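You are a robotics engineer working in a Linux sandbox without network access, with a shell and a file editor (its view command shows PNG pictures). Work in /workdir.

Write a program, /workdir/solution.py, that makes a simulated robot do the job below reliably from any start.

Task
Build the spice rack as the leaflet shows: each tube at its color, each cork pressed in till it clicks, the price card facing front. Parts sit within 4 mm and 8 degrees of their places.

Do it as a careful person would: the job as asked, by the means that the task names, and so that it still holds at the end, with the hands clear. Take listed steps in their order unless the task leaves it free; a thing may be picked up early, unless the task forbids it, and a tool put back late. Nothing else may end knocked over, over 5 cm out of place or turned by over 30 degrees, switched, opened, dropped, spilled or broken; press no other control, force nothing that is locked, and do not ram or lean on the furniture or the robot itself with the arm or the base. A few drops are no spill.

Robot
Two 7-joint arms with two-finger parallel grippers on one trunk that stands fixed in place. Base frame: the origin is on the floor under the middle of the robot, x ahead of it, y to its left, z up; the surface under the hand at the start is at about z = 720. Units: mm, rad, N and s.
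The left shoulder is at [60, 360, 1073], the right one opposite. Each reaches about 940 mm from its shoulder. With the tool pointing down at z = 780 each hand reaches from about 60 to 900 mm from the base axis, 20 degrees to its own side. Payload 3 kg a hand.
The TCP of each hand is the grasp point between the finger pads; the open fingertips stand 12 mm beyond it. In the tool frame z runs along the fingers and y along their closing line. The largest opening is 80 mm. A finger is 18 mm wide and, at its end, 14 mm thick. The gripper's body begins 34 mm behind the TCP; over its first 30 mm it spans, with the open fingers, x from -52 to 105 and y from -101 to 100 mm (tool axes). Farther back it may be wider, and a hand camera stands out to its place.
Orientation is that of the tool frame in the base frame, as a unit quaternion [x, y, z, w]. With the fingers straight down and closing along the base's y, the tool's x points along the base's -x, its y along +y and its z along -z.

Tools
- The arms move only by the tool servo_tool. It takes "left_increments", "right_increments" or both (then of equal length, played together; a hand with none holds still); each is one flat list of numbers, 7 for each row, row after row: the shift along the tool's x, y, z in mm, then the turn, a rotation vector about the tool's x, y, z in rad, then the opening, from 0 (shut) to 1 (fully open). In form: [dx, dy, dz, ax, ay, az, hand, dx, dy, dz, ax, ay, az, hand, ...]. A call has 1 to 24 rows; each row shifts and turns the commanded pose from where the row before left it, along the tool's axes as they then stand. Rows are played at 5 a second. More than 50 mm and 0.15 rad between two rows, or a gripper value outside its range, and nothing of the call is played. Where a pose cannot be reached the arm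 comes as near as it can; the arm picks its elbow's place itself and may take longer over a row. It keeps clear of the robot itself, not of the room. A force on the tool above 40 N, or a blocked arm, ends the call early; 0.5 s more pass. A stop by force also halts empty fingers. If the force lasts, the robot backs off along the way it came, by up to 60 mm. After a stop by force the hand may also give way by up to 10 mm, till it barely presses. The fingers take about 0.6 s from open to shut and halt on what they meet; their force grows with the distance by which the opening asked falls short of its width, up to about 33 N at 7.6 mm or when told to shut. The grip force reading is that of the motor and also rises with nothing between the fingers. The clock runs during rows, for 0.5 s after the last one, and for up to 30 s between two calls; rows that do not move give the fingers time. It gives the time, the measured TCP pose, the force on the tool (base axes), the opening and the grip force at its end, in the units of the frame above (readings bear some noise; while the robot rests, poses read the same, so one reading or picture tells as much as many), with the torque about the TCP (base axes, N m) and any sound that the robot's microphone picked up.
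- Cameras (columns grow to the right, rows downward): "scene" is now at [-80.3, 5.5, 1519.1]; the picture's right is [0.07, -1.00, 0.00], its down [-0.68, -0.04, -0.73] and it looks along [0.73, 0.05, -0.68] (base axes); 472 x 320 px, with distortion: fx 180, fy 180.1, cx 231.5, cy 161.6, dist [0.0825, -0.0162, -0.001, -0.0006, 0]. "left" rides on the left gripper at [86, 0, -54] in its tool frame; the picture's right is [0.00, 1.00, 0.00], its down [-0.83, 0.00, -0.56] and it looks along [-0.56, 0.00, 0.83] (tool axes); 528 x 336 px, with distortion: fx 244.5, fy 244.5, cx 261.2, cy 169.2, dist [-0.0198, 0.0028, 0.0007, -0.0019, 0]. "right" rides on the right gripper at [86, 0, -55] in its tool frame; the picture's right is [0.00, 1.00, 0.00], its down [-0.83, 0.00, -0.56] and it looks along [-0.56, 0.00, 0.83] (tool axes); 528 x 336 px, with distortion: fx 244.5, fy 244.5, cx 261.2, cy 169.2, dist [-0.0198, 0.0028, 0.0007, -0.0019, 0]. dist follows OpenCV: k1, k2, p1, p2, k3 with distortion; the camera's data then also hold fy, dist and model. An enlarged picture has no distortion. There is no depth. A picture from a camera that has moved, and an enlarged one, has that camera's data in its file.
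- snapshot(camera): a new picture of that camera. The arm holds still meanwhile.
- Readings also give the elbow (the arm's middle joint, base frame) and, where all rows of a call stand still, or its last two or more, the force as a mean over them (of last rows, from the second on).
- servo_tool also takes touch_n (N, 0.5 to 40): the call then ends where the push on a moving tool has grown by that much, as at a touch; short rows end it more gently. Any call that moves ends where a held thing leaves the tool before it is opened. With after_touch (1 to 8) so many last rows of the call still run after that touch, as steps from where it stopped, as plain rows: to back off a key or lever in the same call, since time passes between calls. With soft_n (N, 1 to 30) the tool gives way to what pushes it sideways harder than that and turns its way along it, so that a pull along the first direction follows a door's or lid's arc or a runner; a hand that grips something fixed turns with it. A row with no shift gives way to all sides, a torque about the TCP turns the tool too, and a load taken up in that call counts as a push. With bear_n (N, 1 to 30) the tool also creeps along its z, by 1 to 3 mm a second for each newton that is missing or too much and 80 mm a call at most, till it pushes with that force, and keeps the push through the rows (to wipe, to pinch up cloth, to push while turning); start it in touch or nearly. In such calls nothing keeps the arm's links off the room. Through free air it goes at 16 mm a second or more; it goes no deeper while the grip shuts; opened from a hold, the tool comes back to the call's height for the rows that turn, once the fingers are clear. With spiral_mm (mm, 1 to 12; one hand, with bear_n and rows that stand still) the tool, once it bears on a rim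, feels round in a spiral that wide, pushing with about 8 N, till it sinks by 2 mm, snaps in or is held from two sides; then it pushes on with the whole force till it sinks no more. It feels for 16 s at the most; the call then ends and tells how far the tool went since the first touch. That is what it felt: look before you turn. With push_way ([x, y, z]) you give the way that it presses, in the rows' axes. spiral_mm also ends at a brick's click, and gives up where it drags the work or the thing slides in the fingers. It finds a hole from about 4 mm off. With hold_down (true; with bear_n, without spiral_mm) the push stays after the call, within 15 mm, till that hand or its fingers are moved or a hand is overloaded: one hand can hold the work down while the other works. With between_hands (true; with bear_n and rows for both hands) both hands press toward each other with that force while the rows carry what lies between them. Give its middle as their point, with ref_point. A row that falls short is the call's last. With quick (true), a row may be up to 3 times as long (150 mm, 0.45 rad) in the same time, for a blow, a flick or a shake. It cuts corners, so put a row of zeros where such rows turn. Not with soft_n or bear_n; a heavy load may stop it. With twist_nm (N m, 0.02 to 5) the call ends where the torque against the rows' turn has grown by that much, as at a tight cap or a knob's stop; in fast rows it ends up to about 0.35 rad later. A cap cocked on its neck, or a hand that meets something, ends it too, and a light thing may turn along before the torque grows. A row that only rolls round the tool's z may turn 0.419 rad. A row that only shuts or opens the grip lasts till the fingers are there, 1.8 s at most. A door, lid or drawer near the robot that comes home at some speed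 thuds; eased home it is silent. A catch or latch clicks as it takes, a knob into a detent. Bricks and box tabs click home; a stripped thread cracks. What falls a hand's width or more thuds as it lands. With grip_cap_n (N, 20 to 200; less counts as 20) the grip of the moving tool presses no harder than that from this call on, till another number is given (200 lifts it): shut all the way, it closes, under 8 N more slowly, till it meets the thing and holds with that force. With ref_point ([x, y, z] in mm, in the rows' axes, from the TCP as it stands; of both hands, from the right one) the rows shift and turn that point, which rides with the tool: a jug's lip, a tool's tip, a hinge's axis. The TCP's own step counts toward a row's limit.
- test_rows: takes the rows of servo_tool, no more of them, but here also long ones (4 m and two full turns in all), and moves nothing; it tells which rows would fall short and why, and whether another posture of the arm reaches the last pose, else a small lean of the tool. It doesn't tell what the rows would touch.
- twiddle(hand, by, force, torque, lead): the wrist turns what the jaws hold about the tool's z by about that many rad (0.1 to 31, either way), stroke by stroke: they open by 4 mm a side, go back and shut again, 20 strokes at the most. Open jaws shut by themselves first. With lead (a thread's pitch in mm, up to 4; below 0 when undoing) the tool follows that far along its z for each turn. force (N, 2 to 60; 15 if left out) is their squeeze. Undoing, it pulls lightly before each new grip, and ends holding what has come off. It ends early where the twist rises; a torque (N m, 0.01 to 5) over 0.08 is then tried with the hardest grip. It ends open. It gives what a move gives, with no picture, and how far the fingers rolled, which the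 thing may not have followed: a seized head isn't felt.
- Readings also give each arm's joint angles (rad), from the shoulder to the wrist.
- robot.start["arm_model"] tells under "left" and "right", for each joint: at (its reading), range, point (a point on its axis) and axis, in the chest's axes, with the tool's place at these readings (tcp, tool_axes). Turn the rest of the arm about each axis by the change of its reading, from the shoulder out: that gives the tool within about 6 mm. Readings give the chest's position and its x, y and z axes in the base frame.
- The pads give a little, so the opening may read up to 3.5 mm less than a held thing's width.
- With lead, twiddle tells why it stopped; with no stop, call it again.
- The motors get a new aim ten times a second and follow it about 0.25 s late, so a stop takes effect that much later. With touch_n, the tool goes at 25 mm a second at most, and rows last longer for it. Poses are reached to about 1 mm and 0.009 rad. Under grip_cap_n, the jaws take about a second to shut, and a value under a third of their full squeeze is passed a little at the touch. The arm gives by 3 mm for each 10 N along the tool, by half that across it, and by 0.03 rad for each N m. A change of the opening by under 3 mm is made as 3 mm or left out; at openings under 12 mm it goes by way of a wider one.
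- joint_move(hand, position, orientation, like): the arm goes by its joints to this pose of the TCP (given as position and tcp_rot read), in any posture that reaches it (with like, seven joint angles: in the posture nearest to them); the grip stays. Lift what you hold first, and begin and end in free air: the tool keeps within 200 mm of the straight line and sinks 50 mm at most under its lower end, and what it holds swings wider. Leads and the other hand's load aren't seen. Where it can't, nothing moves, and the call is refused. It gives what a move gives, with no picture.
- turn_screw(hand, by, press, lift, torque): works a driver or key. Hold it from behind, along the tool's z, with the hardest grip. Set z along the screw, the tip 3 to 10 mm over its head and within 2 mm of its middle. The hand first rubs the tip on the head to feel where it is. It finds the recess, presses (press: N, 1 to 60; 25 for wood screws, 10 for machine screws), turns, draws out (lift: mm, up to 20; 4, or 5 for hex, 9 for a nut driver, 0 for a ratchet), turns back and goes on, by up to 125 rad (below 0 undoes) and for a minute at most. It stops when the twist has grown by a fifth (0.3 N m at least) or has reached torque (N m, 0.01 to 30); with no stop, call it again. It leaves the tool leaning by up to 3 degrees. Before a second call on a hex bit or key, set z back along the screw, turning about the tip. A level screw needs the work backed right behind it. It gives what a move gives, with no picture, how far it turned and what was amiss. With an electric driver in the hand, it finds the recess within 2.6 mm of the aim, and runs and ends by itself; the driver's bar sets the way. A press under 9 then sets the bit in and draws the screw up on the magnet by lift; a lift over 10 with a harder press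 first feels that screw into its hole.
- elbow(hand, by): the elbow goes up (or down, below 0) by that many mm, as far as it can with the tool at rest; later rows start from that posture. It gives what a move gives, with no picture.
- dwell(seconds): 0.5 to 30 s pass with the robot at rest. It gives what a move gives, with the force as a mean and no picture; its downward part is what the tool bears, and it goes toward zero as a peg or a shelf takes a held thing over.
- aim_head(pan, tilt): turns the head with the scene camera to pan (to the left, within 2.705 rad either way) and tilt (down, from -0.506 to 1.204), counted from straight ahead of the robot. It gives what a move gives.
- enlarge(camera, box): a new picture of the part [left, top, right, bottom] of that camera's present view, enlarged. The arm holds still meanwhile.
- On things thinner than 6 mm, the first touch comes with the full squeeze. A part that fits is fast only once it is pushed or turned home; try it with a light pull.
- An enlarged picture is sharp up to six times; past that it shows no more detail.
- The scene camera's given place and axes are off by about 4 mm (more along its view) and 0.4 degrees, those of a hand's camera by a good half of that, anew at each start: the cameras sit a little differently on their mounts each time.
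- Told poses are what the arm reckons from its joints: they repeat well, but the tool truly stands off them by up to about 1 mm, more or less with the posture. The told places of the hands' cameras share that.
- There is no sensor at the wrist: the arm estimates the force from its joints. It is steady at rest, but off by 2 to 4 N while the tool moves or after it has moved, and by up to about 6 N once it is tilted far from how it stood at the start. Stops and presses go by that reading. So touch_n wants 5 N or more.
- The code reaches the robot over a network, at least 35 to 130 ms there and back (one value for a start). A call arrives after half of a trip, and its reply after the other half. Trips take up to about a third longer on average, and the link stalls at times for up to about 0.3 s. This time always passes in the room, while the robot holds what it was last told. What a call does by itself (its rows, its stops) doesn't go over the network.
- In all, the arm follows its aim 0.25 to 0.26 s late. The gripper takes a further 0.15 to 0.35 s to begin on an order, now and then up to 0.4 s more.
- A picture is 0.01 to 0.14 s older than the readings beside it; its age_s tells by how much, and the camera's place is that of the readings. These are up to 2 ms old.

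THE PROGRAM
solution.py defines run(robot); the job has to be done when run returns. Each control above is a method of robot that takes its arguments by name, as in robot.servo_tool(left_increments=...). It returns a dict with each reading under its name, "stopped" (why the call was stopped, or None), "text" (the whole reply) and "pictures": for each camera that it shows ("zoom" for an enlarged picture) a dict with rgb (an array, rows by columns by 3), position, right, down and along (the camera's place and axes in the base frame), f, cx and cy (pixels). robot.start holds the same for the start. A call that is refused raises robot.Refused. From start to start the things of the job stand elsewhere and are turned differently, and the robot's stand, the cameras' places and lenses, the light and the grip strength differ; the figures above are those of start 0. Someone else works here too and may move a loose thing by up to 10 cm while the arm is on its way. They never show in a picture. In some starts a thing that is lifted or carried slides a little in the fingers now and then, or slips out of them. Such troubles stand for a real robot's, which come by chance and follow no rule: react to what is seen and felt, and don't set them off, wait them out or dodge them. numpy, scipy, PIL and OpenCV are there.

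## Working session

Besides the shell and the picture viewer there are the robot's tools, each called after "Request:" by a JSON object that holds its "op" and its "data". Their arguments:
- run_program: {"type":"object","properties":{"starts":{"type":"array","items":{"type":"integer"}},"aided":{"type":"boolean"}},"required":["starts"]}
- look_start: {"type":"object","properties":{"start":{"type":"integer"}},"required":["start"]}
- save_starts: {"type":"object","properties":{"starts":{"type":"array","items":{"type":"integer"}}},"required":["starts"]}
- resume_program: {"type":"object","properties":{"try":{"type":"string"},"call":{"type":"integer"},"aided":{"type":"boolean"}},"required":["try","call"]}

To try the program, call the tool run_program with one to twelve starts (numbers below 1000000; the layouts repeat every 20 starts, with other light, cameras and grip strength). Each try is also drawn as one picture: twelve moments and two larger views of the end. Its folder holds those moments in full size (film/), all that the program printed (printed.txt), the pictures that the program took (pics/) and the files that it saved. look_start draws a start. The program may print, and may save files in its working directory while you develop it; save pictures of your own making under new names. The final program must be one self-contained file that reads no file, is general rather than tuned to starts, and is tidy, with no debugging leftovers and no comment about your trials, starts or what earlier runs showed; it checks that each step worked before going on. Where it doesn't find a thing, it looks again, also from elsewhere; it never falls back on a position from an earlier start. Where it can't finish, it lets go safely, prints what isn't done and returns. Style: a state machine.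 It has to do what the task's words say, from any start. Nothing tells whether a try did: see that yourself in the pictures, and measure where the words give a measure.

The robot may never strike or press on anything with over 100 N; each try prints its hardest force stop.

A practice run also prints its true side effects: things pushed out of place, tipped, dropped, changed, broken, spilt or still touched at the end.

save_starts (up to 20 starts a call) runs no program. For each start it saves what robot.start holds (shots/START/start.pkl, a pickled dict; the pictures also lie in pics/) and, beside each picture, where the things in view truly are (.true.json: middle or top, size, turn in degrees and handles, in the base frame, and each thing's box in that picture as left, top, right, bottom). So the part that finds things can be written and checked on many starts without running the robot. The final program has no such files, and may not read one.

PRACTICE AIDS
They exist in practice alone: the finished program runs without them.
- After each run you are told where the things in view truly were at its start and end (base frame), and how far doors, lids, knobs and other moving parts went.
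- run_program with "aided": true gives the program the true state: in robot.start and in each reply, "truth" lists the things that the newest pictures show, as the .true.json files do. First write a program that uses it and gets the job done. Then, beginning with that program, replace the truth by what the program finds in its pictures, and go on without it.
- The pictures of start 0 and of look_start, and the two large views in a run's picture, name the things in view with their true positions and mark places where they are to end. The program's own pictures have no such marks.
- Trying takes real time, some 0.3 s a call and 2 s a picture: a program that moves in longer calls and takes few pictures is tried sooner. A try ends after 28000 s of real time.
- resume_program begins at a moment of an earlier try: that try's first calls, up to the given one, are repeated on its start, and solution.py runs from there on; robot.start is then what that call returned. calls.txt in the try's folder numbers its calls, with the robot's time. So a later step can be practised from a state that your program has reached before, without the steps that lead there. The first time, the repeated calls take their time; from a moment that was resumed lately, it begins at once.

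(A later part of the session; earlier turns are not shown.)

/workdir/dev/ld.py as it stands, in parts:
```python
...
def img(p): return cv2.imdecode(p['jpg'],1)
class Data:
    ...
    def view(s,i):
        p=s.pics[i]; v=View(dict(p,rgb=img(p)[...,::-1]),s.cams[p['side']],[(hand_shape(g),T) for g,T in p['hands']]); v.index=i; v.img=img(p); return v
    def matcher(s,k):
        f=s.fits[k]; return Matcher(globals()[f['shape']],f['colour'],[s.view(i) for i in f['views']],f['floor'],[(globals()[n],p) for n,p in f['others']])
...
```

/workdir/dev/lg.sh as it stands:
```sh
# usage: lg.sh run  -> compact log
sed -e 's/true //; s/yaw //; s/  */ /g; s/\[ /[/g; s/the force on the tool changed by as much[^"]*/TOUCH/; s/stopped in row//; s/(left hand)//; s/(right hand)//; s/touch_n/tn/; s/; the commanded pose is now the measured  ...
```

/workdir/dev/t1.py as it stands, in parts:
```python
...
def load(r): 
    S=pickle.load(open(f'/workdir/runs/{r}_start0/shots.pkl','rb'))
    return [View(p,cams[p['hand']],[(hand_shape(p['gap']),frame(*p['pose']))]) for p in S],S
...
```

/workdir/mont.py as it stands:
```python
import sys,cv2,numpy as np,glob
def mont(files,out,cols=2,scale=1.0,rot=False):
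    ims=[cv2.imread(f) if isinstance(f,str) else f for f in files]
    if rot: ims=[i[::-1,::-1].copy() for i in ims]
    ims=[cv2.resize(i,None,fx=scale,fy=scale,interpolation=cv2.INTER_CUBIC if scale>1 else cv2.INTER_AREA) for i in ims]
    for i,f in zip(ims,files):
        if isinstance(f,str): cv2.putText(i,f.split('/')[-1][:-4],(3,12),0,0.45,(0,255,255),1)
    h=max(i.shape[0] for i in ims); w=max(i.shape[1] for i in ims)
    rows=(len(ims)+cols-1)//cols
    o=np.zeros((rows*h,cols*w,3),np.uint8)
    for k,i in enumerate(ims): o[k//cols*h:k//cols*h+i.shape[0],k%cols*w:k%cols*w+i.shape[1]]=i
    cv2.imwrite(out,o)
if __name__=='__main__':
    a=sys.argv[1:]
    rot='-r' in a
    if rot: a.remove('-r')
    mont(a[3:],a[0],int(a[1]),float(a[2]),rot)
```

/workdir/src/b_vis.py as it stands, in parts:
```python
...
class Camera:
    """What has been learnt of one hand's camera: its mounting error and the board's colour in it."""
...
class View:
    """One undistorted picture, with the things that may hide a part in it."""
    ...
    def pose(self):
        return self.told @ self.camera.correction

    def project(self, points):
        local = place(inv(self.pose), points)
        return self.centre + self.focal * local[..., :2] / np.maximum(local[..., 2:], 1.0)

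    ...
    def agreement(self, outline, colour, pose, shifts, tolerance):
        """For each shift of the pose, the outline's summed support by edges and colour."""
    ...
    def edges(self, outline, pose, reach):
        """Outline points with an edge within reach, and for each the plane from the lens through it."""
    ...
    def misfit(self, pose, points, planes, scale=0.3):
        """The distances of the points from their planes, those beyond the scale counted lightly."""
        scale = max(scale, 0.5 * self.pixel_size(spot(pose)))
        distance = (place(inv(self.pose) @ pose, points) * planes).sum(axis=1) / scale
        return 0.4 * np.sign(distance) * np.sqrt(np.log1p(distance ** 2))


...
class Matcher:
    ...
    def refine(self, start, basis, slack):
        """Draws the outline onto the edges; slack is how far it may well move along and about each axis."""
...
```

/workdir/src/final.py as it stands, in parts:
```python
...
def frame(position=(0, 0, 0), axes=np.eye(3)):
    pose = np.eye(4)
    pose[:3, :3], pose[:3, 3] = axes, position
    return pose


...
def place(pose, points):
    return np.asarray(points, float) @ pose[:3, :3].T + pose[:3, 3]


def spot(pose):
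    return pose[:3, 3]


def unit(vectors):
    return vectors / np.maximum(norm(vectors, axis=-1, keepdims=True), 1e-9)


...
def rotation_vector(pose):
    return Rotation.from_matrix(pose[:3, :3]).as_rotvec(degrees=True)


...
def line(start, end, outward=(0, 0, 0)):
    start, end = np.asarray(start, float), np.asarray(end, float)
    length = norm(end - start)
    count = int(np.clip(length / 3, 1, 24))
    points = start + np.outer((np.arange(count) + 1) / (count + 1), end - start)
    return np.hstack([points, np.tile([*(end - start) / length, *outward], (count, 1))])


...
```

```bash
cd /workdir; python3 dev/sm.py 018 -a 2>/dev/null | cut -c1-220 | head -70
```

```text
018_start10

endl y-83 #29: h(-3,19,40) in-0.4 
endl y221 #48: h(-5,21,12) in0.8 
raill y69 #67: h(-2,3,25) in0.2 
yellowl y188 #88: h(-16,38,30) in0.5 
redl y154 #112: h(-18,39,30) in-0.5 
greenl y120 #134: h(-18,38,30) in0.0 
creaml y86 #157: h(-18,38,30) in-0.7 
brownl y52 #177: h(-18,38,30) spiral[0.3,0.7,-0.8] in-0.4 
pinkl y18 #201: h(-18,38,30) in0.2 
blackl y-16 #224: h(-18,39,30) in0.2 
purplel y-50 #244: h(-18,38,30) in-0.9 
corkl y188 #267: h(-6,14,30) in1.7 click 
corkr y-156 #287: h(-7,14,30) in-0.5 
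corkl y155 #309: h(-5,12,36) in2.3 click 
corkr y-156 #331: h(-7,15,30) in0.6 
corkl y121 #351: h(-4,12,30) in2.2 click 
corkr y86 #373: h(-7,13,36) in1.8 click 
corkr y52 #394: h(-7,14,30) spiral[1.1,-0.8,-0.9] MISS30.1 h(-7,14,30) spiral[0.0,0.6,-0.1] MISS29.6 h(-7,14,30) spiral[0.2,0.0,-0.2] MISS30.1 h(-7,14,30)CARRY h(-7,14,30) in0.3 
corkr y52 #447: h(-6,12,30) spiral[0.2,-0.6,-0.1] MISS29.3 h(-6,12,30) spiral[-2.1,-0.4,-0.1] MISS30.0 h(-6,12,30) spiral[0.2,0.8,0.0] MISS30.5 h(-6,13,30)CARRY h(-7,13,30) in0.7 
corkr y52 #495: h(-6,13,30) spiral[0.0,-1.1,-0.1] MISS29.4 h(-6,13,30) spiral[1.1,-0.3,0.0] MISS29.5 h(-6,12,30) spiral[0.6,-0.1,0.0] MISS29.9 h(-6,12,30)CARRY h(-6,14,30) in0.1 
corkr y52 #545: h(-6,14,30) spiral[-2.3,-3.3,-0.1] MISS30.3 h(-6,14,30) spiral[-0.6,-0.3,-0.1] MISS30.7 h(-6,14,30) spiral[0.9,-1.1,0.1] MISS30.2 h(-6,14,30)CARRY h(-6,14,30) in-0.2 
corkr y52 #598: h(-6,13,30) spiral[-0.2,-0.3,-0.2] MISS29.2 h(-6,13,30) spiral[0.2,0.8,0.0] MISS29.3 h(-6,13,30) spiral[0.0,-0.3,-0.1] MISS30.2 h(-6,13,30)CARRY h(-6,13,30) in0.9 
corkr y52 #645: h(-6,12,30) spiral[-0.1,0.1,0.0] MISS30.0 h(-6,12,30) spiral[-0.7,0.2,0.0] MISS30.1 h(-6,12,30) spiral[0.1,0.4,0.0] MISS29.9 h(-7,13,30)CARRY h(-6,13,30) in0.4 end 1320.7 calls 699
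018_start9

endl y-82 #30: h(-1,17,40) in1.6 
endl y222 #50: h(-7,21,12) in0.5 
raill y70 #69: h(-1,5,25) in-0.2 
yellowl y189 #88: h(-20,38,30) in-0.9 
redl y155 #109: h(-19,39,30) in-1.0 
greenl y121 #132: h(-19,38,30) in2.2 
creaml y87 #155: h(-19,41,30) in4.3 
brownl y53 #178: h(-18,37,30) in1.5 
pinkl y19 #200: h(-17,38,30) in1.3 
blackl y-15 #221: h(-17,37,30) in1.6 
purplel y-49 #241: h(-20,43,27) in-4.1 
corkl y187 #264: h(-6,15,30) in1.4 click 
corkr y-155 #286: h(-7,14,30) in-1.0 
corkl y156 #305: h(-5,14,30) in2.0 click 
corkr y-155 #328: h(-6,14,30) in-0.2 
corkl y120 #347: h(-5,14,30) in2.3 click 
corkr y86 #372: h(-8,15,36) in1.2 click 
corkr y53 #395: h(-6,14,30) in1.0 click 
corkr y18 #415: h(-7,14,30) in0.4 click 
corkr y-15 #434: h(-6,14,30) in0.8 click 
corkr y-49 #453: h(-7,15,30) spiral[0.7,0.2,-0.2] in0.3 click 
cardr y70 #476: h(-11,15,45) in-0.0 end 846.6 calls 498
```

```bash
cd /workdir; sh dev/lg.sh 018_start10 | awk '/== cork right -> \[8.* 5[0-9]\./{c++} c==1' | cut -c1-260 | head -40
```

```text
== cork right -> [823.7 52.3 836.3] call 394 t667
 fit85 CORK v[100] s=0.71/0.99 at [747.4 -260.1 743.1] d [0.4 -0.6 0.2] [0. 0. 0.] [747.0, -259.0, 744.0] 90.0 tilt 0 err [0.4 -1.1 -0.9] 0.3s
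 fit86 CORK v[101, 102] s=0.60/0.99 at [823.6 51.7 871.7] d [-0.1 0.7 -0.2] [-0. 0. -0.] [823.0, 52.0, 873.0] 136.0 tilt 0 err [0.6 -0.3 -1.3] 0.5s
 fit87 CORK v[101, 102] s=0.62/0.99 at [823.7 51.6 871.2] d [-1.9 0.9 -0.4] [-0. 5.5 -0. ] [823.0, 52.0, 873.0] 136.0 tilt 0 err [0.7 -0.4 -1.8] 0.2s
 hold [-6.8 0.7 14. ] pitch 30.0 -> INSERT
 #411 t691 r {'tn': 7.0} [823.4, 51.3, 861.8] F[-1.1, 0.9, 1.0] gap 22.9 [" 5 : TOUCH"]
 #412 t708 r {'spiral_mm': 4, 'bear_n': 8} [824.6, 50.4, 860.8] F[-0.4, -0.3, 5.5] gap 22.9 ['the right: [1.1, -0.8, -0.9]']
 insert -> ALIGN short 30.1 clicked False [825.0, 50.0, 867.0] 136.0 tilt 4 err [0.5 0.3 -0.6]
 fit88 CORK v[103, 104] s=0.60/0.99 at [825.7 49.9 866.3] d [-0.2 0.4 -0. ] [-0. -0. -0.] [825.0, 50.0, 867.0] 136.0 tilt 4 err [0.7 -0.1 -0.7] 0.5s
 fit89 CORK v[103, 104] s=0.62/0.99 at [825.8 49.7 866.4] d [0.9 0.6 0.4] [-0. -4.6 -0. ] [825.0, 50.0, 867.0] 136.0 tilt 4 err [0.8 -0.3 -0.6] 0.2s
 hold [-7. 1.1 13.9] pitch 30.0 -> INSERT
 #421 t717 r {'tn': 7.0} [822.9, 52.0, 861.3] F[-1.3, 2.1, -0.3] gap 22.9 [" 6 : TOUCH"]
 #422 t734 r {'spiral_mm': 4, 'bear_n': 8} [823.0, 52.4, 861.1] F[-2.1, -0.9, 5.3] gap 22.9 ['the right: [0.0, 0.6, -0.1]']
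 insert -> ALIGN short 29.6 clicked False [823.0, 53.0, 867.0] 136.0 tilt 5 err [1. 0.3 -1.1]
 fit90 CORK v[105, 106] s=0.59/0.99 at [824. 52.8 866.1] d [-0.3 0.2 -0.3] [-0. -0. -0.] [823.0, 54.0, 867.0] 136.0 tilt 5 err [1. -1.2 -0.9] 0.5s
 fit91 CORK v[105, 106] s=0.62/0.99 at [824. 52.6 866.3] d [0.8 0.3 0.1] [-0. -4.9 -0. ] [823.0, 54.0, 867.0] 136.0 tilt 5 err [1. -1.4 -0.7] 0.2s
 hold [-7.2 1.3 13.6] pitch 30.0 -> INSERT
 #428 t741 r {'tn': 7.0} [822.6, 52.6, 861.5] F[-0.4, 0.4, -2.6] gap 22.9 [" 6 : TOUCH"]
 #429 t759 r {'spiral_mm': 4, 'bear_n': 8} [822.7, 53.0, 861.2] F[-2.4, 1.6, 8.4] gap 22.9 ['the right: [0.2, 0.0, -0.2]']
 insert -> ALIGN short 30.1 clicked False [823.0, 54.0, 867.0] 136.0 tilt 5 err [0.7 -1.3 -0.6]
 fit92 CORK v[107, 108] s=0.57/0.99 at [824.1 52.7 866.2] d [0.1 0.4 0.3] [-0. 0. -0.] [823.0, 54.0, 867.0] 136.0 tilt 5 err [1.1 -1.3 -0.8] 0.6s
 fit93 CORK v[107, 108] s=0.61/0.98 at [824.1 52.5 866.3] d [1.1 0.4 0.8] [-0. -5.2 -0. ] [823.0, 54.0, 867.0] 136.0 tilt 5 err [1.1 -1.5 -0.7] 0.2s
 hold [-7.1 1.7 13.9] pitch 30.0 -> CARRY
 fit94 CORK v[109, 110] s=0.53/0.98 at [748. -260.6 778.2] d [-0.3 -0.1 0.5] [-0. -0. -0.] [748.0, -259.0, 780.0] 90.0 tilt 5 err [0. -1.6 -1.8] 0.4s
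 fit95 CORK v[109, 110] s=0.54/0.97 at [748.4 -260.7 777.8] d [1.3 0.1 1.9] [-0. -6.3 0. ] [748.0, -259.0, 780.0] 90.0 tilt 5 err [0.4 -1.7 -2.2] 0.2s
 hold [-7.4 1.6 14.3] pitch 30.0 -> INSERT
 #443 t775 r {'tn': 7.0} [747.6, -258.6, 759.5] F[-0.1, -0.1, -1.3] gap 22.9 [" 7 : TOUCH"]
 insert -> RELEASE short 0.3 clicked False [748.0, -259.0, 745.0] 89.0 tilt 5 err [0.5 -1.1 -1.6]
 fit96 CORK v[111, 112] s=0.59/0.99 at [748.9 -259.4 742. ] d [1.6 0.4 -6.1] [0. 0. 0.] 0.4s
 verify OK
```

```bash
cd /workdir; ls runs/018_start10 runs/018_start10/film; cat runs/018_start10/printed.txt | head; sed -n 395,412p runs/018_start10/calls.txt | cut -c1-200
```

```text
runs/018_start10:
calls.txt
data.pkl
film
film.png
log.txt
pics
printed.txt
solution.py

runs/018_start10/film:
00_0s.png
01_36s.png
02_98s.png
03_142s.png
04_198s.png
05_277s.png
06_431s.png
07_599s.png
08_759s.png
09_920s.png
10_1141s.png
11_1321s.png
not done: cork, cork, cork, cork, card
395 670.4 s servo_tool
396 671.7 s servo_tool
397 671.8 s enlarge
398 673.5 s servo_tool
399 676.1 s servo_tool
400 677.5 s servo_tool
401 679.1 s servo_tool
402 680.7 s servo_tool
403 683.5 s servo_tool
404 684.6 s servo_tool
405 684.7 s enlarge
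406 684.8 s enlarge
407 687.0 s servo_tool
408 687.8 s servo_tool
409 688.6 s servo_tool
410 689.4 s servo_tool
411 691.0 s servo_tool
412 708.2 s servo_tool
```

```bash
cd /workdir; cat > /tmp/a.py <<'E'
exec(open('/workdir/dev/ld.py').read())
D=Data('018_start10')
ims=[img(D.pics[i]) for i in (101,102,103,104)]
mont(ims,'/tmp/a.png',2,1.5)
for t in D.pics[102]['truth']: print(t['name'],t['centre'],t['tilt'])
print(D.pics[103]['hands'])
E
python3 /tmp/a.py
```

```text
dark rack end [825.0, -82.0, 772.0] 0
dark rack end [825.0, 222.0, 772.0] 0
holed rack rail [826.0, 70.0, 801.0] 0
yellow turmeric tube [824.0, 190.0, 785.0] 1
red paprika tube [825.0, 156.0, 785.0] 0
green matcha tube [825.0, 122.0, 785.0] 0
cream garlic tube [825.0, 87.0, 785.0] 0
brown cacao tube [824.0, 54.0, 785.0] 1
pink rock salt tube [824.0, 20.0, 785.0] 0
black nigella tube [825.0, -14.0, 785.0] 0
purple beet tube [824.0, -48.0, 785.0] 0
spice price card [667.0, -175.0, 754.0] 0
cork stopper [825.0, 190.0, 837.0] 1
cork stopper [825.0, 87.0, 837.0] 0
cork stopper [823.0, 52.0, 873.0] 0
cork stopper [747.0, -311.0, 744.0] 0
[(34.0, array([[ -0.4 ,   0.82,   0.41, 578.3 ],
       [  0.58,   0.57,  -0.58, 439.5 ],
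       [ -0.71,   0.  ,  -0.7 , 947.  ],
       [  0.  ,   0.  ,   0.  ,   1.  ]])), (22.9, array([[  0.5 ,   0.82,   0.29, 824.3 ],
       [  0.71,  -0.58,   0.41,  49.8 ],
       [  0.5 ,   0.  ,  -0.87, 881.9 ],
       [  0.  ,   0.  ,   0.  ,   1.  ]]))]
```

View /tmp/a.png

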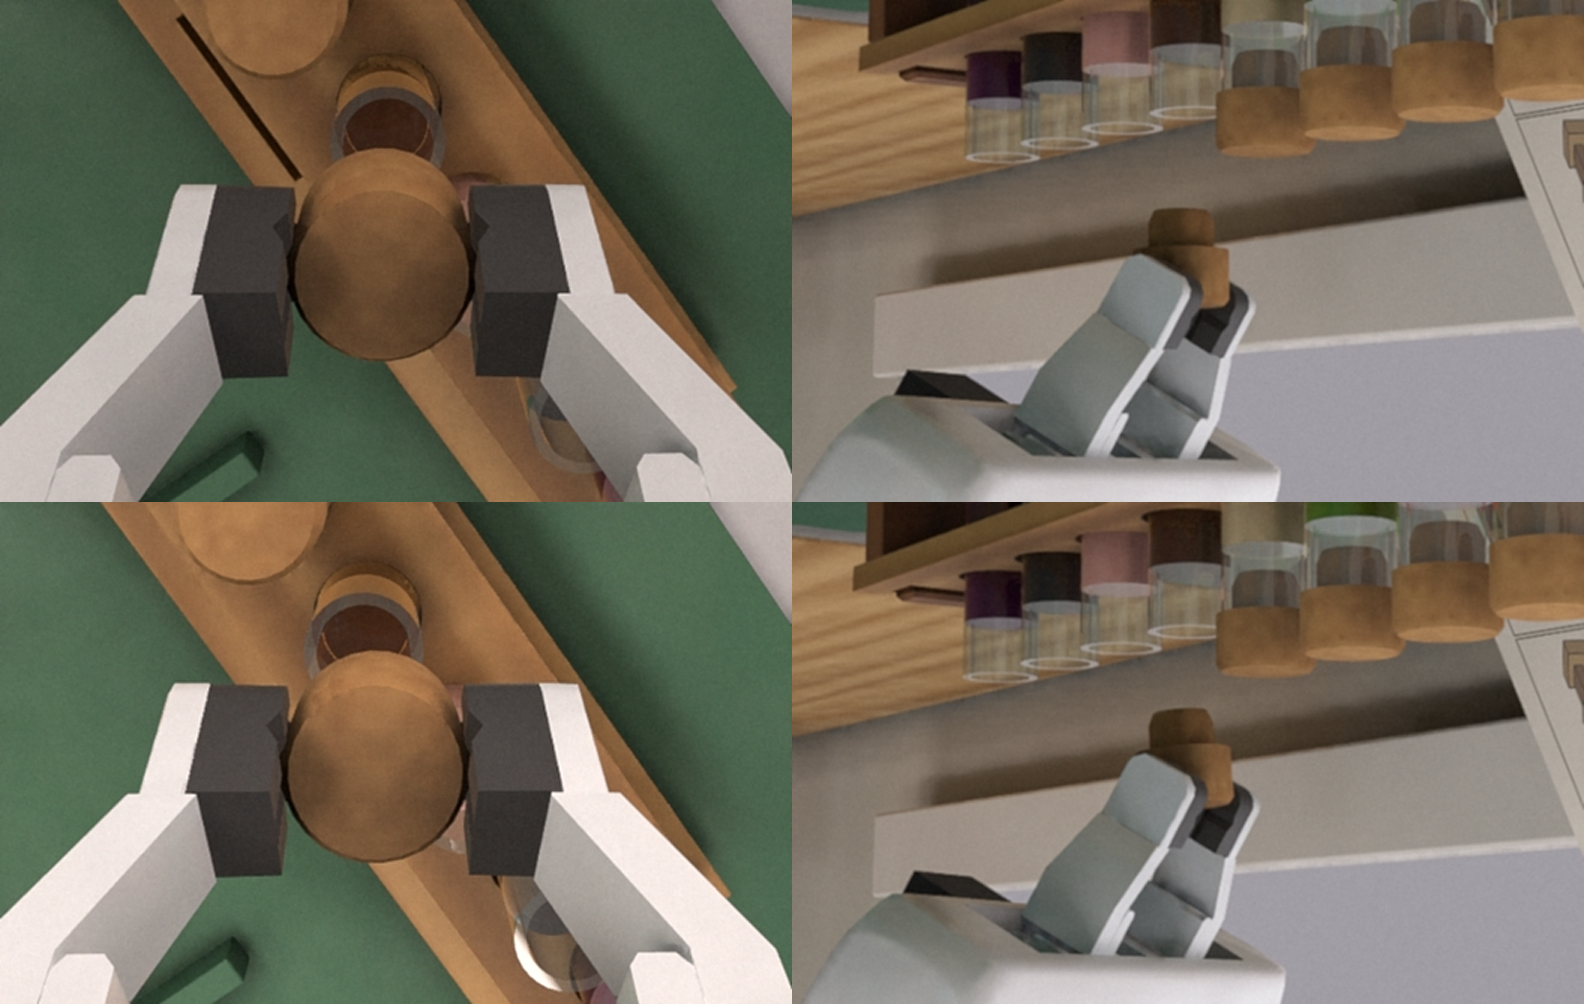

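```bash
cd /workdir; cat > /tmp/a.py <<'E'
exec(open('/workdir/dev/ld.py').read())
ims=[]
for run in ('018_start9','018_start10'):
    D=Data(run); seen=set()
    for k,f in enumerate(D.fits):
        if f['state']=='align' and f['shape']=='CORK' and not f['spans'][4] and spot(f['out'])[0]>800:
            y=round((spot(f['out'])[1]+49)/34)
            if y in seen: continue
            seen.add(y); ims.append(img(D.pics[f['views'][0]])[10:170,180:350])
mont(ims,'/tmp/a.png',5,1.8)
E
python3 /tmp/a.py
```

```text
(no output)
```

View /tmp/a.png

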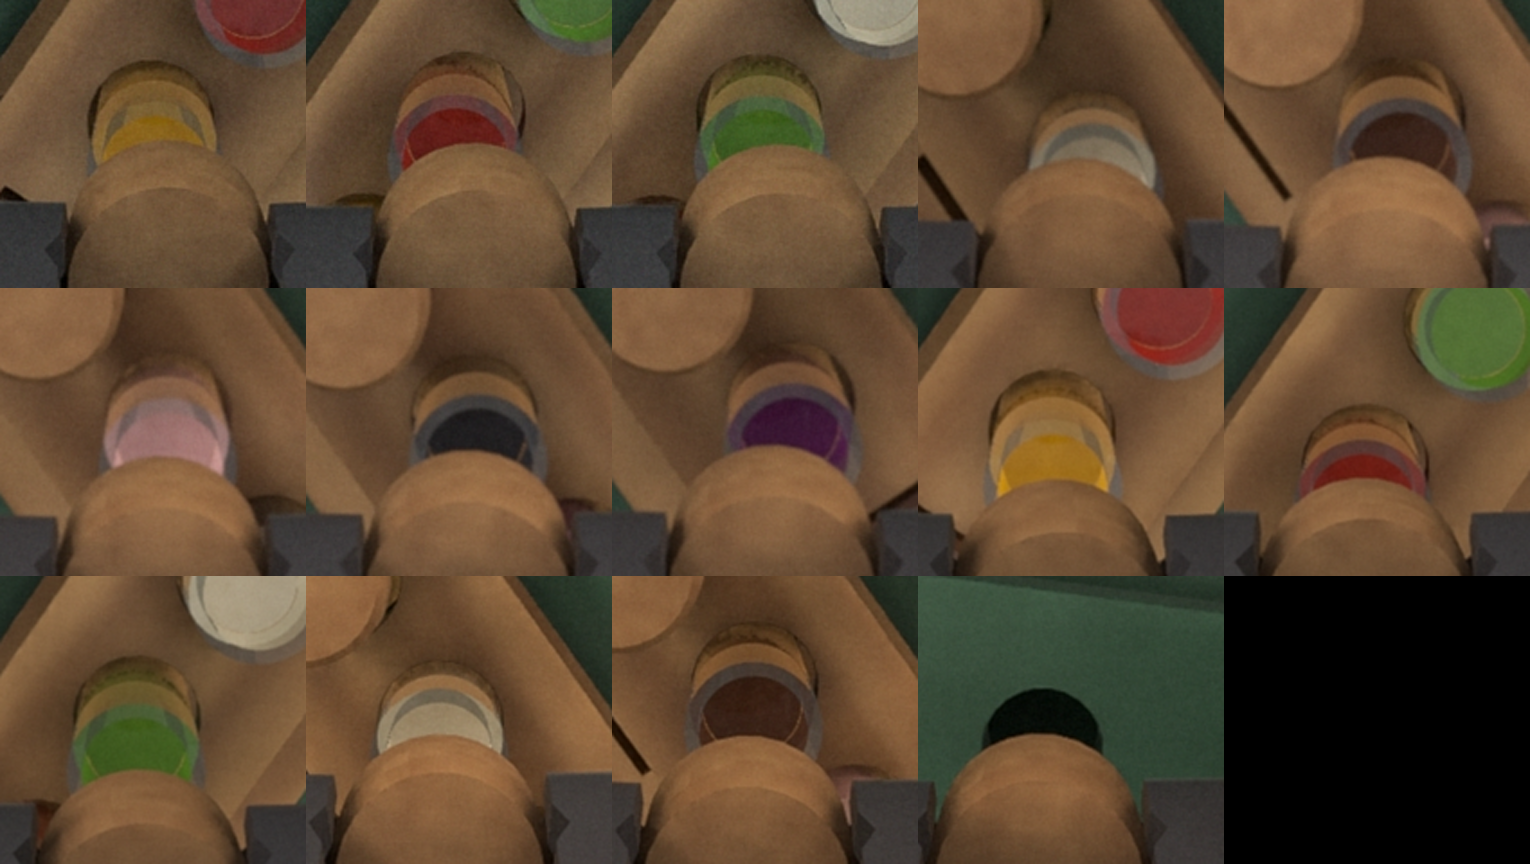

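```bash
cd /workdir; cat > /tmp/a.py <<'E'
exec(open('/workdir/dev/ld.py').read())
np.set_printoptions(precision=2)
for run in ('017_start7','017_start8','018_start9','018_start10'):
    D=Data(run); res={}
    print(run,{h:(np.round(spot(c.correction),1).tolist(),np.round(rotation_vector(c.correction),2).tolist()) for h,c in D.cams.items()}, spot(D.base))
    for k,f in enumerate(D.fits):
        if f['state']=='align' and not f['spans'][4] and k<110:
            m=D.matcher(k); m.views=m.views[:1]
            g=m.refine(f['out'],f['basis'],(3,3,0.5,.1,.1,.1))
            res.setdefault((D.pics[f['views'][0]]['side'],f['shape']),[]).append(spot(inv(f['basis'])@g.pose)[1])
    print({k:np.round(v,1).tolist() for k,v in res.items()})
E
python3 /tmp/a.py
```

```text
017_start7 {'left': ([2.1, -0.6, -2.1], [0.17, -0.12, 0.16]), 'right': ([2.3, -2.1, -0.1], [-0.03, -0.27, -0.14])} [813.45  69.72 737.33]
{('left', 'END'): [0.9, 1.8], ('left', 'RAIL'): [-0.5], ('left', 'TUBE'): [0.3, -0.4, -0.7, -0.2, -0.2, 0.1, -0.5, -0.2], ('left', 'CORK'): [0.6, 0.3], ('right', 'CORK'): [1.0, 1.1]}
017_start8 {'left': ([-0.4, 0.7, -4.6], [0.03, 0.45, 0.02]), 'right': ([4.2, 2.7, 0.6], [0.02, -0.36, -0.17])} [812.13  69.43 737.3 ]
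{('left', 'END'): [-0.0, -0.0], ('left', 'RAIL'): [-0.6], ('left', 'TUBE'): [0.8, 0.6, 0.3, 0.2, 0.9, 0.5, 0.3, 0.1], ('left', 'CORK'): [0.2, 0.4], ('right', 'CORK'): [1.5, 0.8]}
018_start9 {'left': ([-1.9, -0.9, -6.3], [-0.02, 0.04, -0.01]), 'right': ([-2.1, 0.7, -0.7], [0.24, 0.25, -0.13])} [810.09  69.93 738.13]
{('left', 'END'): [0.2, 0.4], ('left', 'RAIL'): [2.3], ('left', 'TUBE'): [0.0, 1.9, 0.1, 0.2, 2.2, 1.8, 1.4, 1.9], ('left', 'CORK'): [2.1, 2.3, 1.6], ('right', 'CORK'): [-1.1, -1.1, -1.1, -1.3, -1.4, -1.1, -1.2], ('right', 'CARD'): [-1.1]}
018_start10 {'left': ([-0.1, 0.6, 0.1], [0.23, 0.02, 0.16]), 'right': ([2.9, 0.7, -1.4], [-0.17, -0.02, 0.23])} [812.87  69.22 737.31]
{('left', 'END'): [0.2, 2.0], ('left', 'RAIL'): [-0.2], ('left', 'TUBE'): [0.5, -0.1, 0.3, 0.3, 0.2, 0.4, 0.6, 0.3], ('left', 'CORK'): [0.8, 0.7, 1.0], ('right', 'CORK'): [1.4, 1.7, 1.7, 1.4, 1.3, 1.5, 1.8, 1.6, 1.5, 1.4, 1.2, 1.3, 1.7]}
```

```bash
cd /workdir; ls shots | wc -l; ls shots/0 shots/0/pics; cat > /tmp/a.py <<'E'
exec(open('/workdir/dev/ld.py').read())
ims=[]
for run in ('017_start7','017_start8','018_start9','018_start10'):
    D=Data(run)
    k=[k for k,f in enumerate(D.fits) if f['state']=='locate' and f['shape']=='CORK'][0]
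    v=D.view(D.fits[k]['views'][0]); p=D.pics[v.index]; g,T=p['hands'][p['side']=='right']
    im=cv2.resize(v.img,None,fx=1.5,fy=1.5)
    for s in (-1,1):
        P=[(9,s*(g/2+14),12),(9,s*g/2,12),(9,s*g/2,-8),(-9,s*g/2,-8),(-9,s*g/2,12),(9,s*g/2,12)]
        cv2.polylines(im,[np.round(v.project(place(T,P))*1.5+.25).astype(np.int32)],False,(0,255,255),1)
    ims.append(im); print(g,p['f'])
mont(ims,'/tmp/a.png',2,1)
E
python3 /tmp/a.py
```

```text
20
shots/0:
pics
start.pkl

shots/0/pics:
000_left.json
000_left.png
000_left.true.json
000_right.json
000_right.png
000_right.true.json
000_scene.json
000_scene.png
000_scene.true.json
40.2 634.9
40.3 639.5
40.3 645.0
40.3 644.3
```

View /tmp/a.png

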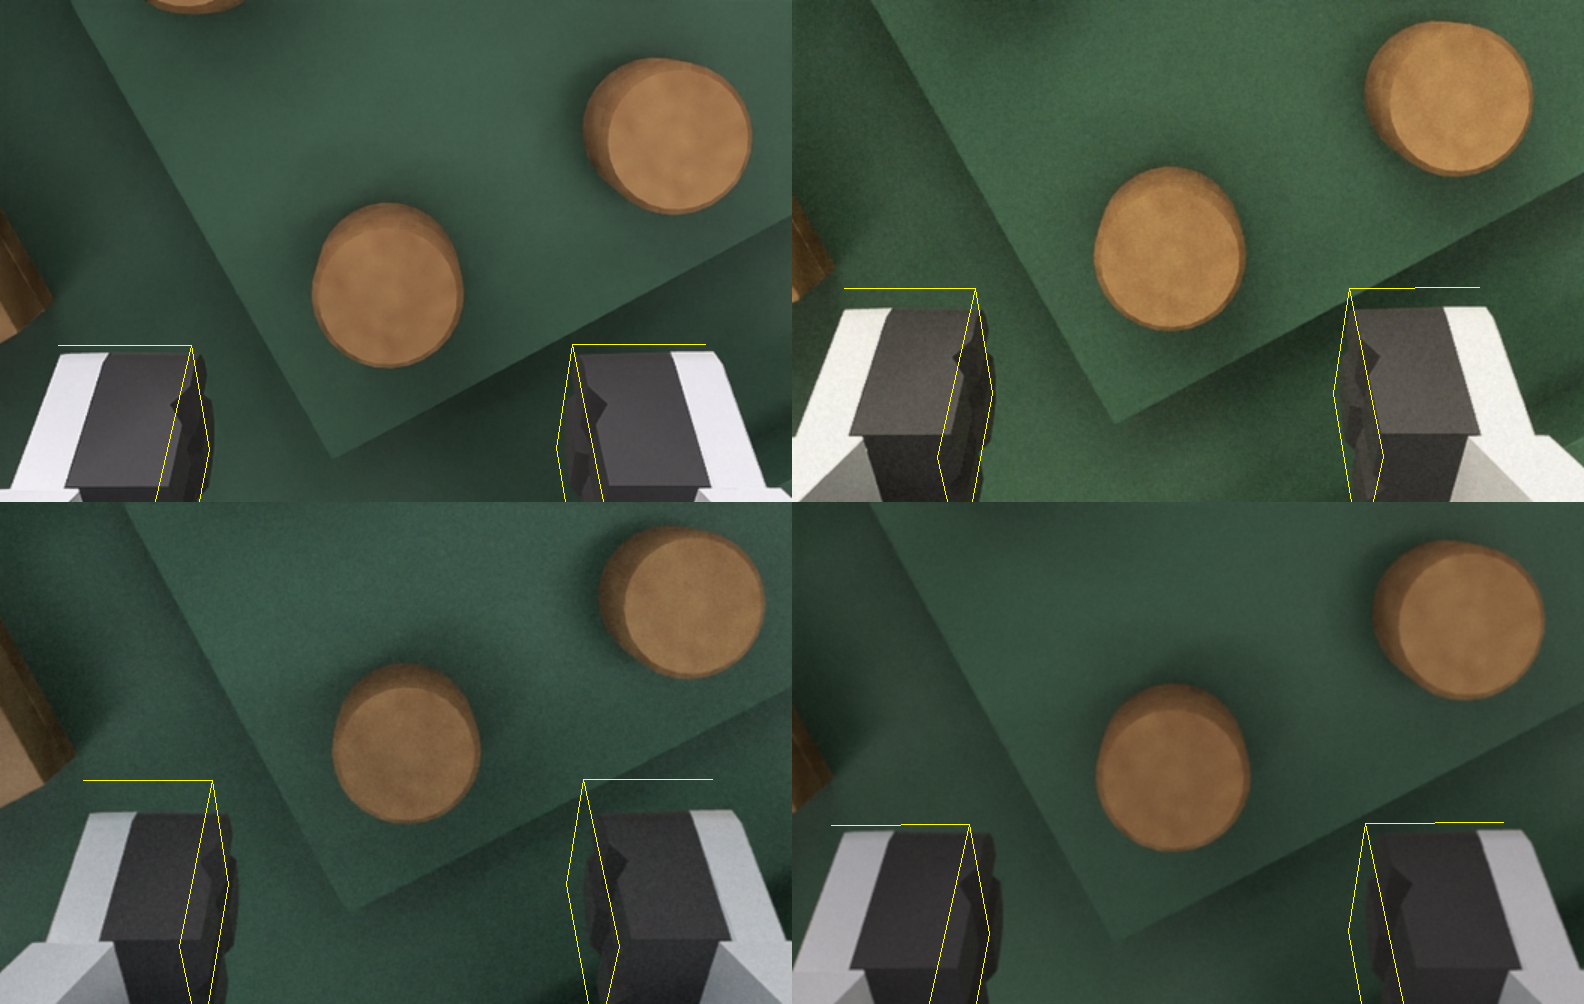

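Request:
{"op": "save_starts", "data": {"starts": [1000,1001,1002,1003,1004,1005,1006,1007,1008,1009,1010,1011,1012,1013,1014,1015,1016,1017,1018,1019]}}

```text
shots/1000: start.pkl, pics/000_scene.true.json, pics/000_right.true.json, pics/000_left.true.json
shots/1001: start.pkl, pics/000_scene.true.json, pics/000_right.true.json, pics/000_left.true.json
shots/1002: start.pkl, pics/000_scene.true.json, pics/000_right.true.json, pics/000_left.true.json
shots/1003: start.pkl, pics/000_scene.true.json, pics/000_right.true.json, pics/000_left.true.json
shots/1004: start.pkl, pics/000_scene.true.json, pics/000_right.true.json, pics/000_left.true.json
shots/1005: start.pkl, pics/000_scene.true.json, pics/000_right.true.json, pics/000_left.true.json
shots/1006: start.pkl, pics/000_scene.true.json, pics/000_right.true.json, pics/000_left.true.json
shots/1007: start.pkl, pics/000_scene.true.json, pics/000_right.true.json, pics/000_left.true.json
shots/1008: start.pkl, pics/000_scene.true.json, pics/000_right.true.json, pics/000_left.true.json
shots/1009: start.pkl, pics/000_scene.true.json, pics/000_right.true.json, pics/000_left.true.json
shots/1010: start.pkl, pics/000_scene.true.json, pics/000_right.true.json, pics/000_left.true.json
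shots/1011: start.pkl, pics/000_scene.true.json, pics/000_right.true.json, pics/000_left.true.json
shots/1012: start.pkl, pics/000_scene.true.json, pics/000_right.true.json, pics/000_left.true.json
shots/1013: start.pkl, pics/000_scene.true.json, pics/000_right.true.json, pics/000_left.true.json
shots/1014: start.pkl, pics/000_scene.true.json, pics/000_right.true.json, pics/000_left.true.json
shots/1015: start.pkl, pics/000_scene.true.json, pics/000_right.true.json, pics/000_left.true.json
shots/1016: start.pkl, pics/000_scene.true.json, pics/000_right.true.json, pics/000_left.true.json
shots/1017: start.pkl, pics/000_scene.true.json, pics/000_right.true.json, pics/000_left.true.json
shots/1018: start.pkl, pics/000_scene.true.json, pics/000_right.true.json, pics/000_left.true.json
shots/1019: start.pkl, pics/000_scene.true.json, pics/000_right.true.json, pics/000_left.true.json
```

Request:
{"op": "save_starts", "data": {"starts": [1020,1021,1022,1023,1024,1025,1026,1027,1028,1029,1030,1031,1032,1033,1034,1035,1036,1037,1038,1039]}}

```text
shots/1020: start.pkl, pics/000_scene.true.json, pics/000_right.true.json, pics/000_left.true.json
shots/1021: start.pkl, pics/000_scene.true.json, pics/000_right.true.json, pics/000_left.true.json
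shots/1022: start.pkl, pics/000_scene.true.json, pics/000_right.true.json, pics/000_left.true.json
shots/1023: start.pkl, pics/000_scene.true.json, pics/000_right.true.json, pics/000_left.true.json
shots/1024: start.pkl, pics/000_scene.true.json, pics/000_right.true.json, pics/000_left.true.json
shots/1025: start.pkl, pics/000_scene.true.json, pics/000_right.true.json, pics/000_left.true.json
shots/1026: start.pkl, pics/000_scene.true.json, pics/000_right.true.json, pics/000_left.true.json
shots/1027: start.pkl, pics/000_scene.true.json, pics/000_right.true.json, pics/000_left.true.json
shots/1028: start.pkl, pics/000_scene.true.json, pics/000_right.true.json, pics/000_left.true.json
shots/1029: start.pkl, pics/000_scene.true.json, pics/000_right.true.json, pics/000_left.true.json
shots/1030: start.pkl, pics/000_scene.true.json, pics/000_right.true.json, pics/000_left.true.json
shots/1031: start.pkl, pics/000_scene.true.json, pics/000_right.true.json, pics/000_left.true.json
shots/1032: start.pkl, pics/000_scene.true.json, pics/000_right.true.json, pics/000_left.true.json
shots/1033: start.pkl, pics/000_scene.true.json, pics/000_right.true.json, pics/000_left.true.json
shots/1034: start.pkl, pics/000_scene.true.json, pics/000_right.true.json, pics/000_left.true.json
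shots/1035: start.pkl, pics/000_scene.true.json, pics/000_right.true.json, pics/000_left.true.json
shots/1036: start.pkl, pics/000_scene.true.json, pics/000_right.true.json, pics/000_left.true.json
shots/1037: start.pkl, pics/000_scene.true.json, pics/000_right.true.json, pics/000_left.true.json
shots/1038: start.pkl, pics/000_scene.true.json, pics/000_right.true.json, pics/000_left.true.json
shots/1039: start.pkl, pics/000_scene.true.json, pics/000_right.true.json, pics/000_left.true.json
```

```bash
cd /workdir; cat > dev/f1.py <<'E'
exec(open('/workdir/dev/ld.py').read())
import json
def views():
    for d in sorted(glob.glob('/workdir/shots/*')):
        s=pickle.load(open(d+'/start.pkl','rb'))
        for h in ('left','right'):
            p=dict(s['pictures'][h]); j=json.load(open(f'{d}/pics/000_{h}.json'))
            K=np.array([[p['f'],0,p['cx']],[0,p.get('fy',p['f']),p['cy']],[0,0,1]]); K2=np.array([[2*p['f'],0,263.5],[0,2*p['f'],60],[0,0,1]])
            m=cv2.initUndistortRectifyMap(K,np.array(p['dist'],float),None,K2,(528,336),cv2.CV_32F)
            p.update(rgb=cv2.remap(np.asarray(p['rgb']),*m,cv2.INTER_CUBIC),f=K2[0,0],cx=K2[0,2],cy=K2[1,2])
            v=View(p,Camera(np.eye(4),np.zeros(3))); v.img=p['rgb'][...,::-1].copy()
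            yield v,frame(s[h+'_position'],Rotation.from_quat(s[h+'_tcp_rot']).as_matrix()),s[h+'_finger_gap']
def tips(gap,z1=10.2,t2=9.3,t3=14.,z4=-8,x=9):
    rows=[]
    for s in (-1,1):
        for a,b in (((1,z1),(t3,z1)),((t2,z4),(t2,z1-1)),((t3,z4),(t3,z1-1)),((1,z4),(t2,z4))):
            rows.append(line(*[(x,s*(gap/2+y),z) for y,z in (a,b)]))
    return np.vstack(rows)
if __name__=='__main__':
    ims=[]
    for v,T,g in itertools.islice(views(),4):
        im=cv2.resize(v.img,None,fx=3,fy=3)
        for u in v.project(place(T,tips(g)[:,:3])): cv2.circle(im,tuple(np.round(u*3+1).astype(int).tolist()),2,(0,255,255),-1)
        ims.append(im[300:800,:])
    mont(ims[:3],'/tmp/a.png',1,.7)
E
python3 dev/f1.py
```

```text
(no output)
```

View /tmp/a.png

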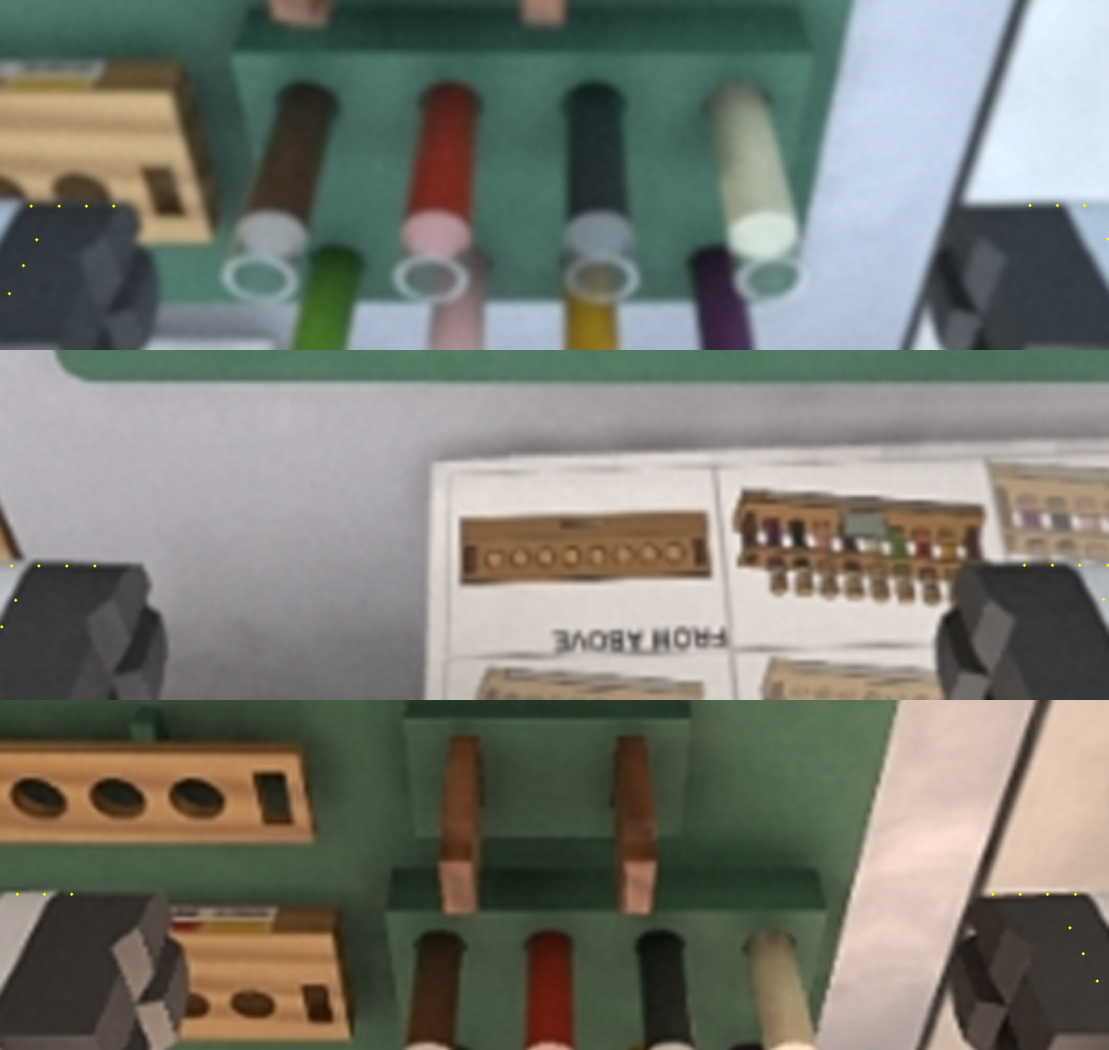

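```bash
cd /workdir; sed -i 's/\[\[2\*p\[.f.\],0,263.5\],\[0,2\*p\[.f.\],60\]/[[1.3*p["f"],0,263.5],[0,1.3*p["f"],60]/' dev/f1.py; cat > dev/f2.py <<'E'
__name__='x'
exec(open('/workdir/dev/f1.py').read())
V=list(views())
def locate(v,T,o):
    r=np.arange(-6,6.1,1.); sh=np.array(list(itertools.product(r,r,np.arange(-10,10.1,2))))@v.pose[:3,:3].T
    sc=v.agreement(o,None,T,sh,0.6); b=sh[sc.argmax()]
    for reach in (1.5,1.):
        e=v.edges(o,frame(b)@T,reach)
        b=least_squares(lambda d:v.misfit(frame(d)@T,*e),b,method='lm').x
    return b,e,sc.max()/len(o)
P=np.array([10.2,9.3,14.,-8.])
for it in range(4):
    R=[(v,T,g,*locate(v,T,tips(g,*P))) for v,T,g in V]
    sh=np.array([b@v.pose[:3,:3] for v,T,g,b,e,s in R])
    # residual per line kind with the told pose
    res={k:[] for k in range(4)}
    for v,T,g,b,(pts,pl),s in R:
        for p,n in zip(pts,pl):
            y=abs(p[1])-g/2
            k=0 if abs(p[2]-P[0])<1e-6 else 3 if abs(p[2]-P[3])<1e-6 else 1 if abs(y-P[1])<1e-6 else 2
            d=np.array([0,0,1.]) if k in(0,3) else np.array([0,np.sign(p[1]),0])
            M=inv(v.pose)@frame(b-v.pose[:3,:3]@np.median(sh,0))@T
            res[k].append(-(place(M,p)@n)/((M[:3,:3]@d)@n))
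    d=np.array([np.median(res[k]) for k in range(4)])
    print(P,'mean',sh.mean(0),'sd',sh.std(0),'score',np.percentile([r[-1] for r in R],[0,10,50]),'mad',[round(np.median(abs(np.array(res[k])-d[k])),2) for k in range(4)]); P=P+d
ims=[]
for v,T,g,b,e,s in sorted(R,key=lambda r:r[-1])[:2]+R[:2]:
    im=cv2.resize(v.img,None,fx=2,fy=2)
    for u in v.project(place(frame(b)@T,tips(g,*P)[:,:3])): cv2.circle(im,tuple(np.round(u*2+.5).astype(int).tolist()),2,(0,255,255),-1)
    ims.append(im[230:430,:])
mont(ims,'/tmp/a.png',1,1)
E
python3 dev/f2.py
```

```text
[10.2  9.3 14.  -8. ] mean [-0.42 -0.06  0.35] sd [1.72 1.69 2.98] score [0.55 0.6  0.64] mad [np.float64(0.21), np.float64(0.25), np.float64(0.3), np.float64(0.19)]
[10.23  9.07 14.31 -7.91] mean [-0.37  0.03  0.65] sd [1.8  1.76 3.18] score [0.56 0.6  0.64] mad [np.float64(0.23), np.float64(0.32), np.float64(0.36), np.float64(0.19)]
[10.18  9.08 14.29 -7.95] mean [-0.37 -0.01  0.48] sd [1.72 1.78 3.03] score [0.56 0.6  0.64] mad [np.float64(0.23), np.float64(0.23), np.float64(0.27), np.float64(0.18)]
[10.2   9.1  14.27 -7.86] mean [-0.37 -0.    0.56] sd [1.79 1.78 3.06] score [0.56 0.61 0.64] mad [np.float64(0.24), np.float64(0.32), np.float64(0.36), np.float64(0.18)]
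```

View /tmp/a.png

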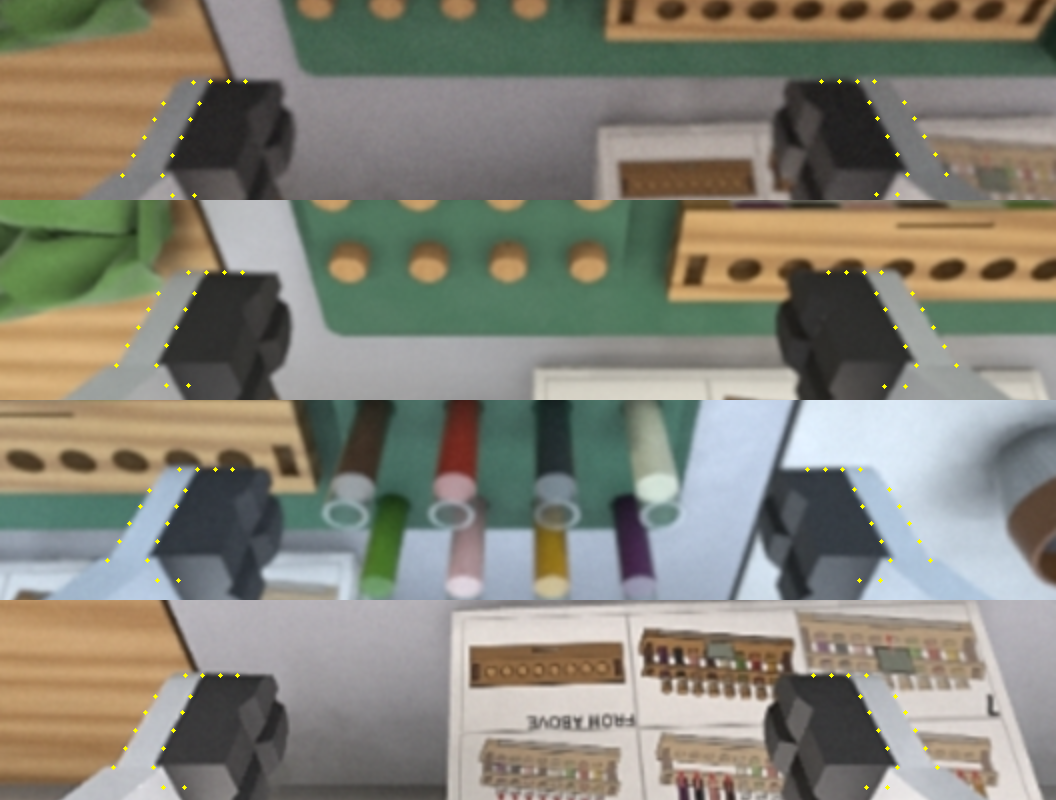

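```bash
cd /workdir; cat > dev/f3.py <<'E'
__name__='x'
exec(open('/workdir/dev/f1.py').read())
V=list(views())
def tips(gap,P):
    z1,a2,b2,a3,b3,z4=P; rows=[]
    for s in (-1,1):
        for a,b in (((0,z1),(13,z1)),((a2,9.),(b2,-5)),((a3,9),(b3,-5)),((0,z4),(10,z4))):
            a,b=[np.array((9,s*(gap/2+y),z)) for y,z in (a,b)]
            rows.append(np.hstack([np.linspace(a,b,8)[1:-1],np.tile([*unit(b-a),0,0,0],(6,1))]))
    return np.vstack(rows)
def locate(v,T,o):
    r=np.arange(-6,6.1,1.); sh=np.array(list(itertools.product(r,r,np.arange(-10,10.1,2))))@v.pose[:3,:3].T
    sc=v.agreement(o,None,T,sh,0.6); b=sh[sc.argmax()]
    for reach in (1.5,1.):
        e=v.edges(o,frame(b)@T,reach)
        b=least_squares(lambda d:v.misfit(frame(d)@T,*e),b,method='lm').x
    return b,e,sc.max()/len(o)
P=np.array([10.2,9.,9.6,14.,15.,-4.8])
for it in range(5):
    R=[(v,T,g,*locate(v,T,tips(g,P))) for v,T,g in V]
    sh=np.array([b@v.pose[:3,:3] for v,T,g,b,e,s in R]); m=sh.mean(0)*(0,1,1)
    idx=[[int(np.argmin(norm(tips(g,P)[:,:3]-p,axis=1))) for p in e[0]] for v,T,g,b,e,s in R]
    def err(Q): return np.concatenate([v.misfit(frame(b-v.pose[:3,:3]@m)@T,tips(g,Q)[i,:3],e[1]) for (v,T,g,b,e,s),i in zip(R,idx)])
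    r=least_squares(err,P,method='lm')
    print(P,'mean',sh.mean(0),'sd',sh.std(0),'score',np.percentile([r[-1] for r in R],[0,10,50]),np.median(abs(r.fun))/.4*.3); P=r.x
ims=[]
for v,T,g,b,e,s in sorted(R,key=lambda r:r[-1])[:1]+R[3:4]:
    im=cv2.resize(v.img,None,fx=3,fy=3)
    for u in v.project(place(frame(b)@T,tips(g,P)[:,:3])): cv2.circle(im,tuple(np.round(u*3+1).astype(int).tolist()),1,(0,255,255),-1)
    ims.append(im[430:630,150:1450])
mont(ims,'/tmp/a.png',1,1)
E
python3 dev/f3.py
```

```text
[10.2  9.   9.6 14.  15.  -4.8] mean [-0.32  0.4   0.1 ] sd [1.62 1.64 2.49] score [0.63 0.68 0.73] 0.07670723716865102
[ 9.61  9.01  9.11 14.1  14.23 -5.12] mean [-0.33 -0.01 -0.04] sd [1.62 1.64 2.48] score [0.63 0.67 0.73] 0.07640964989791701
[ 9.61  9.02  9.13 14.13 14.24 -5.13] mean [-0.33 -0.   -0.  ] sd [1.62 1.64 2.48] score [0.64 0.67 0.73] 0.0764562655878936
[ 9.61  9.02  9.13 14.13 14.24 -5.13] mean [-0.33 -0.   -0.  ] sd [1.62 1.64 2.48] score [0.64 0.67 0.73] 0.07645696287807686
[ 9.61  9.02  9.13 14.13 14.24 -5.13] mean [-0.33 -0.   -0.  ] sd [1.62 1.64 2.48] score [0.64 0.67 0.73] 0.07644400814315475
```

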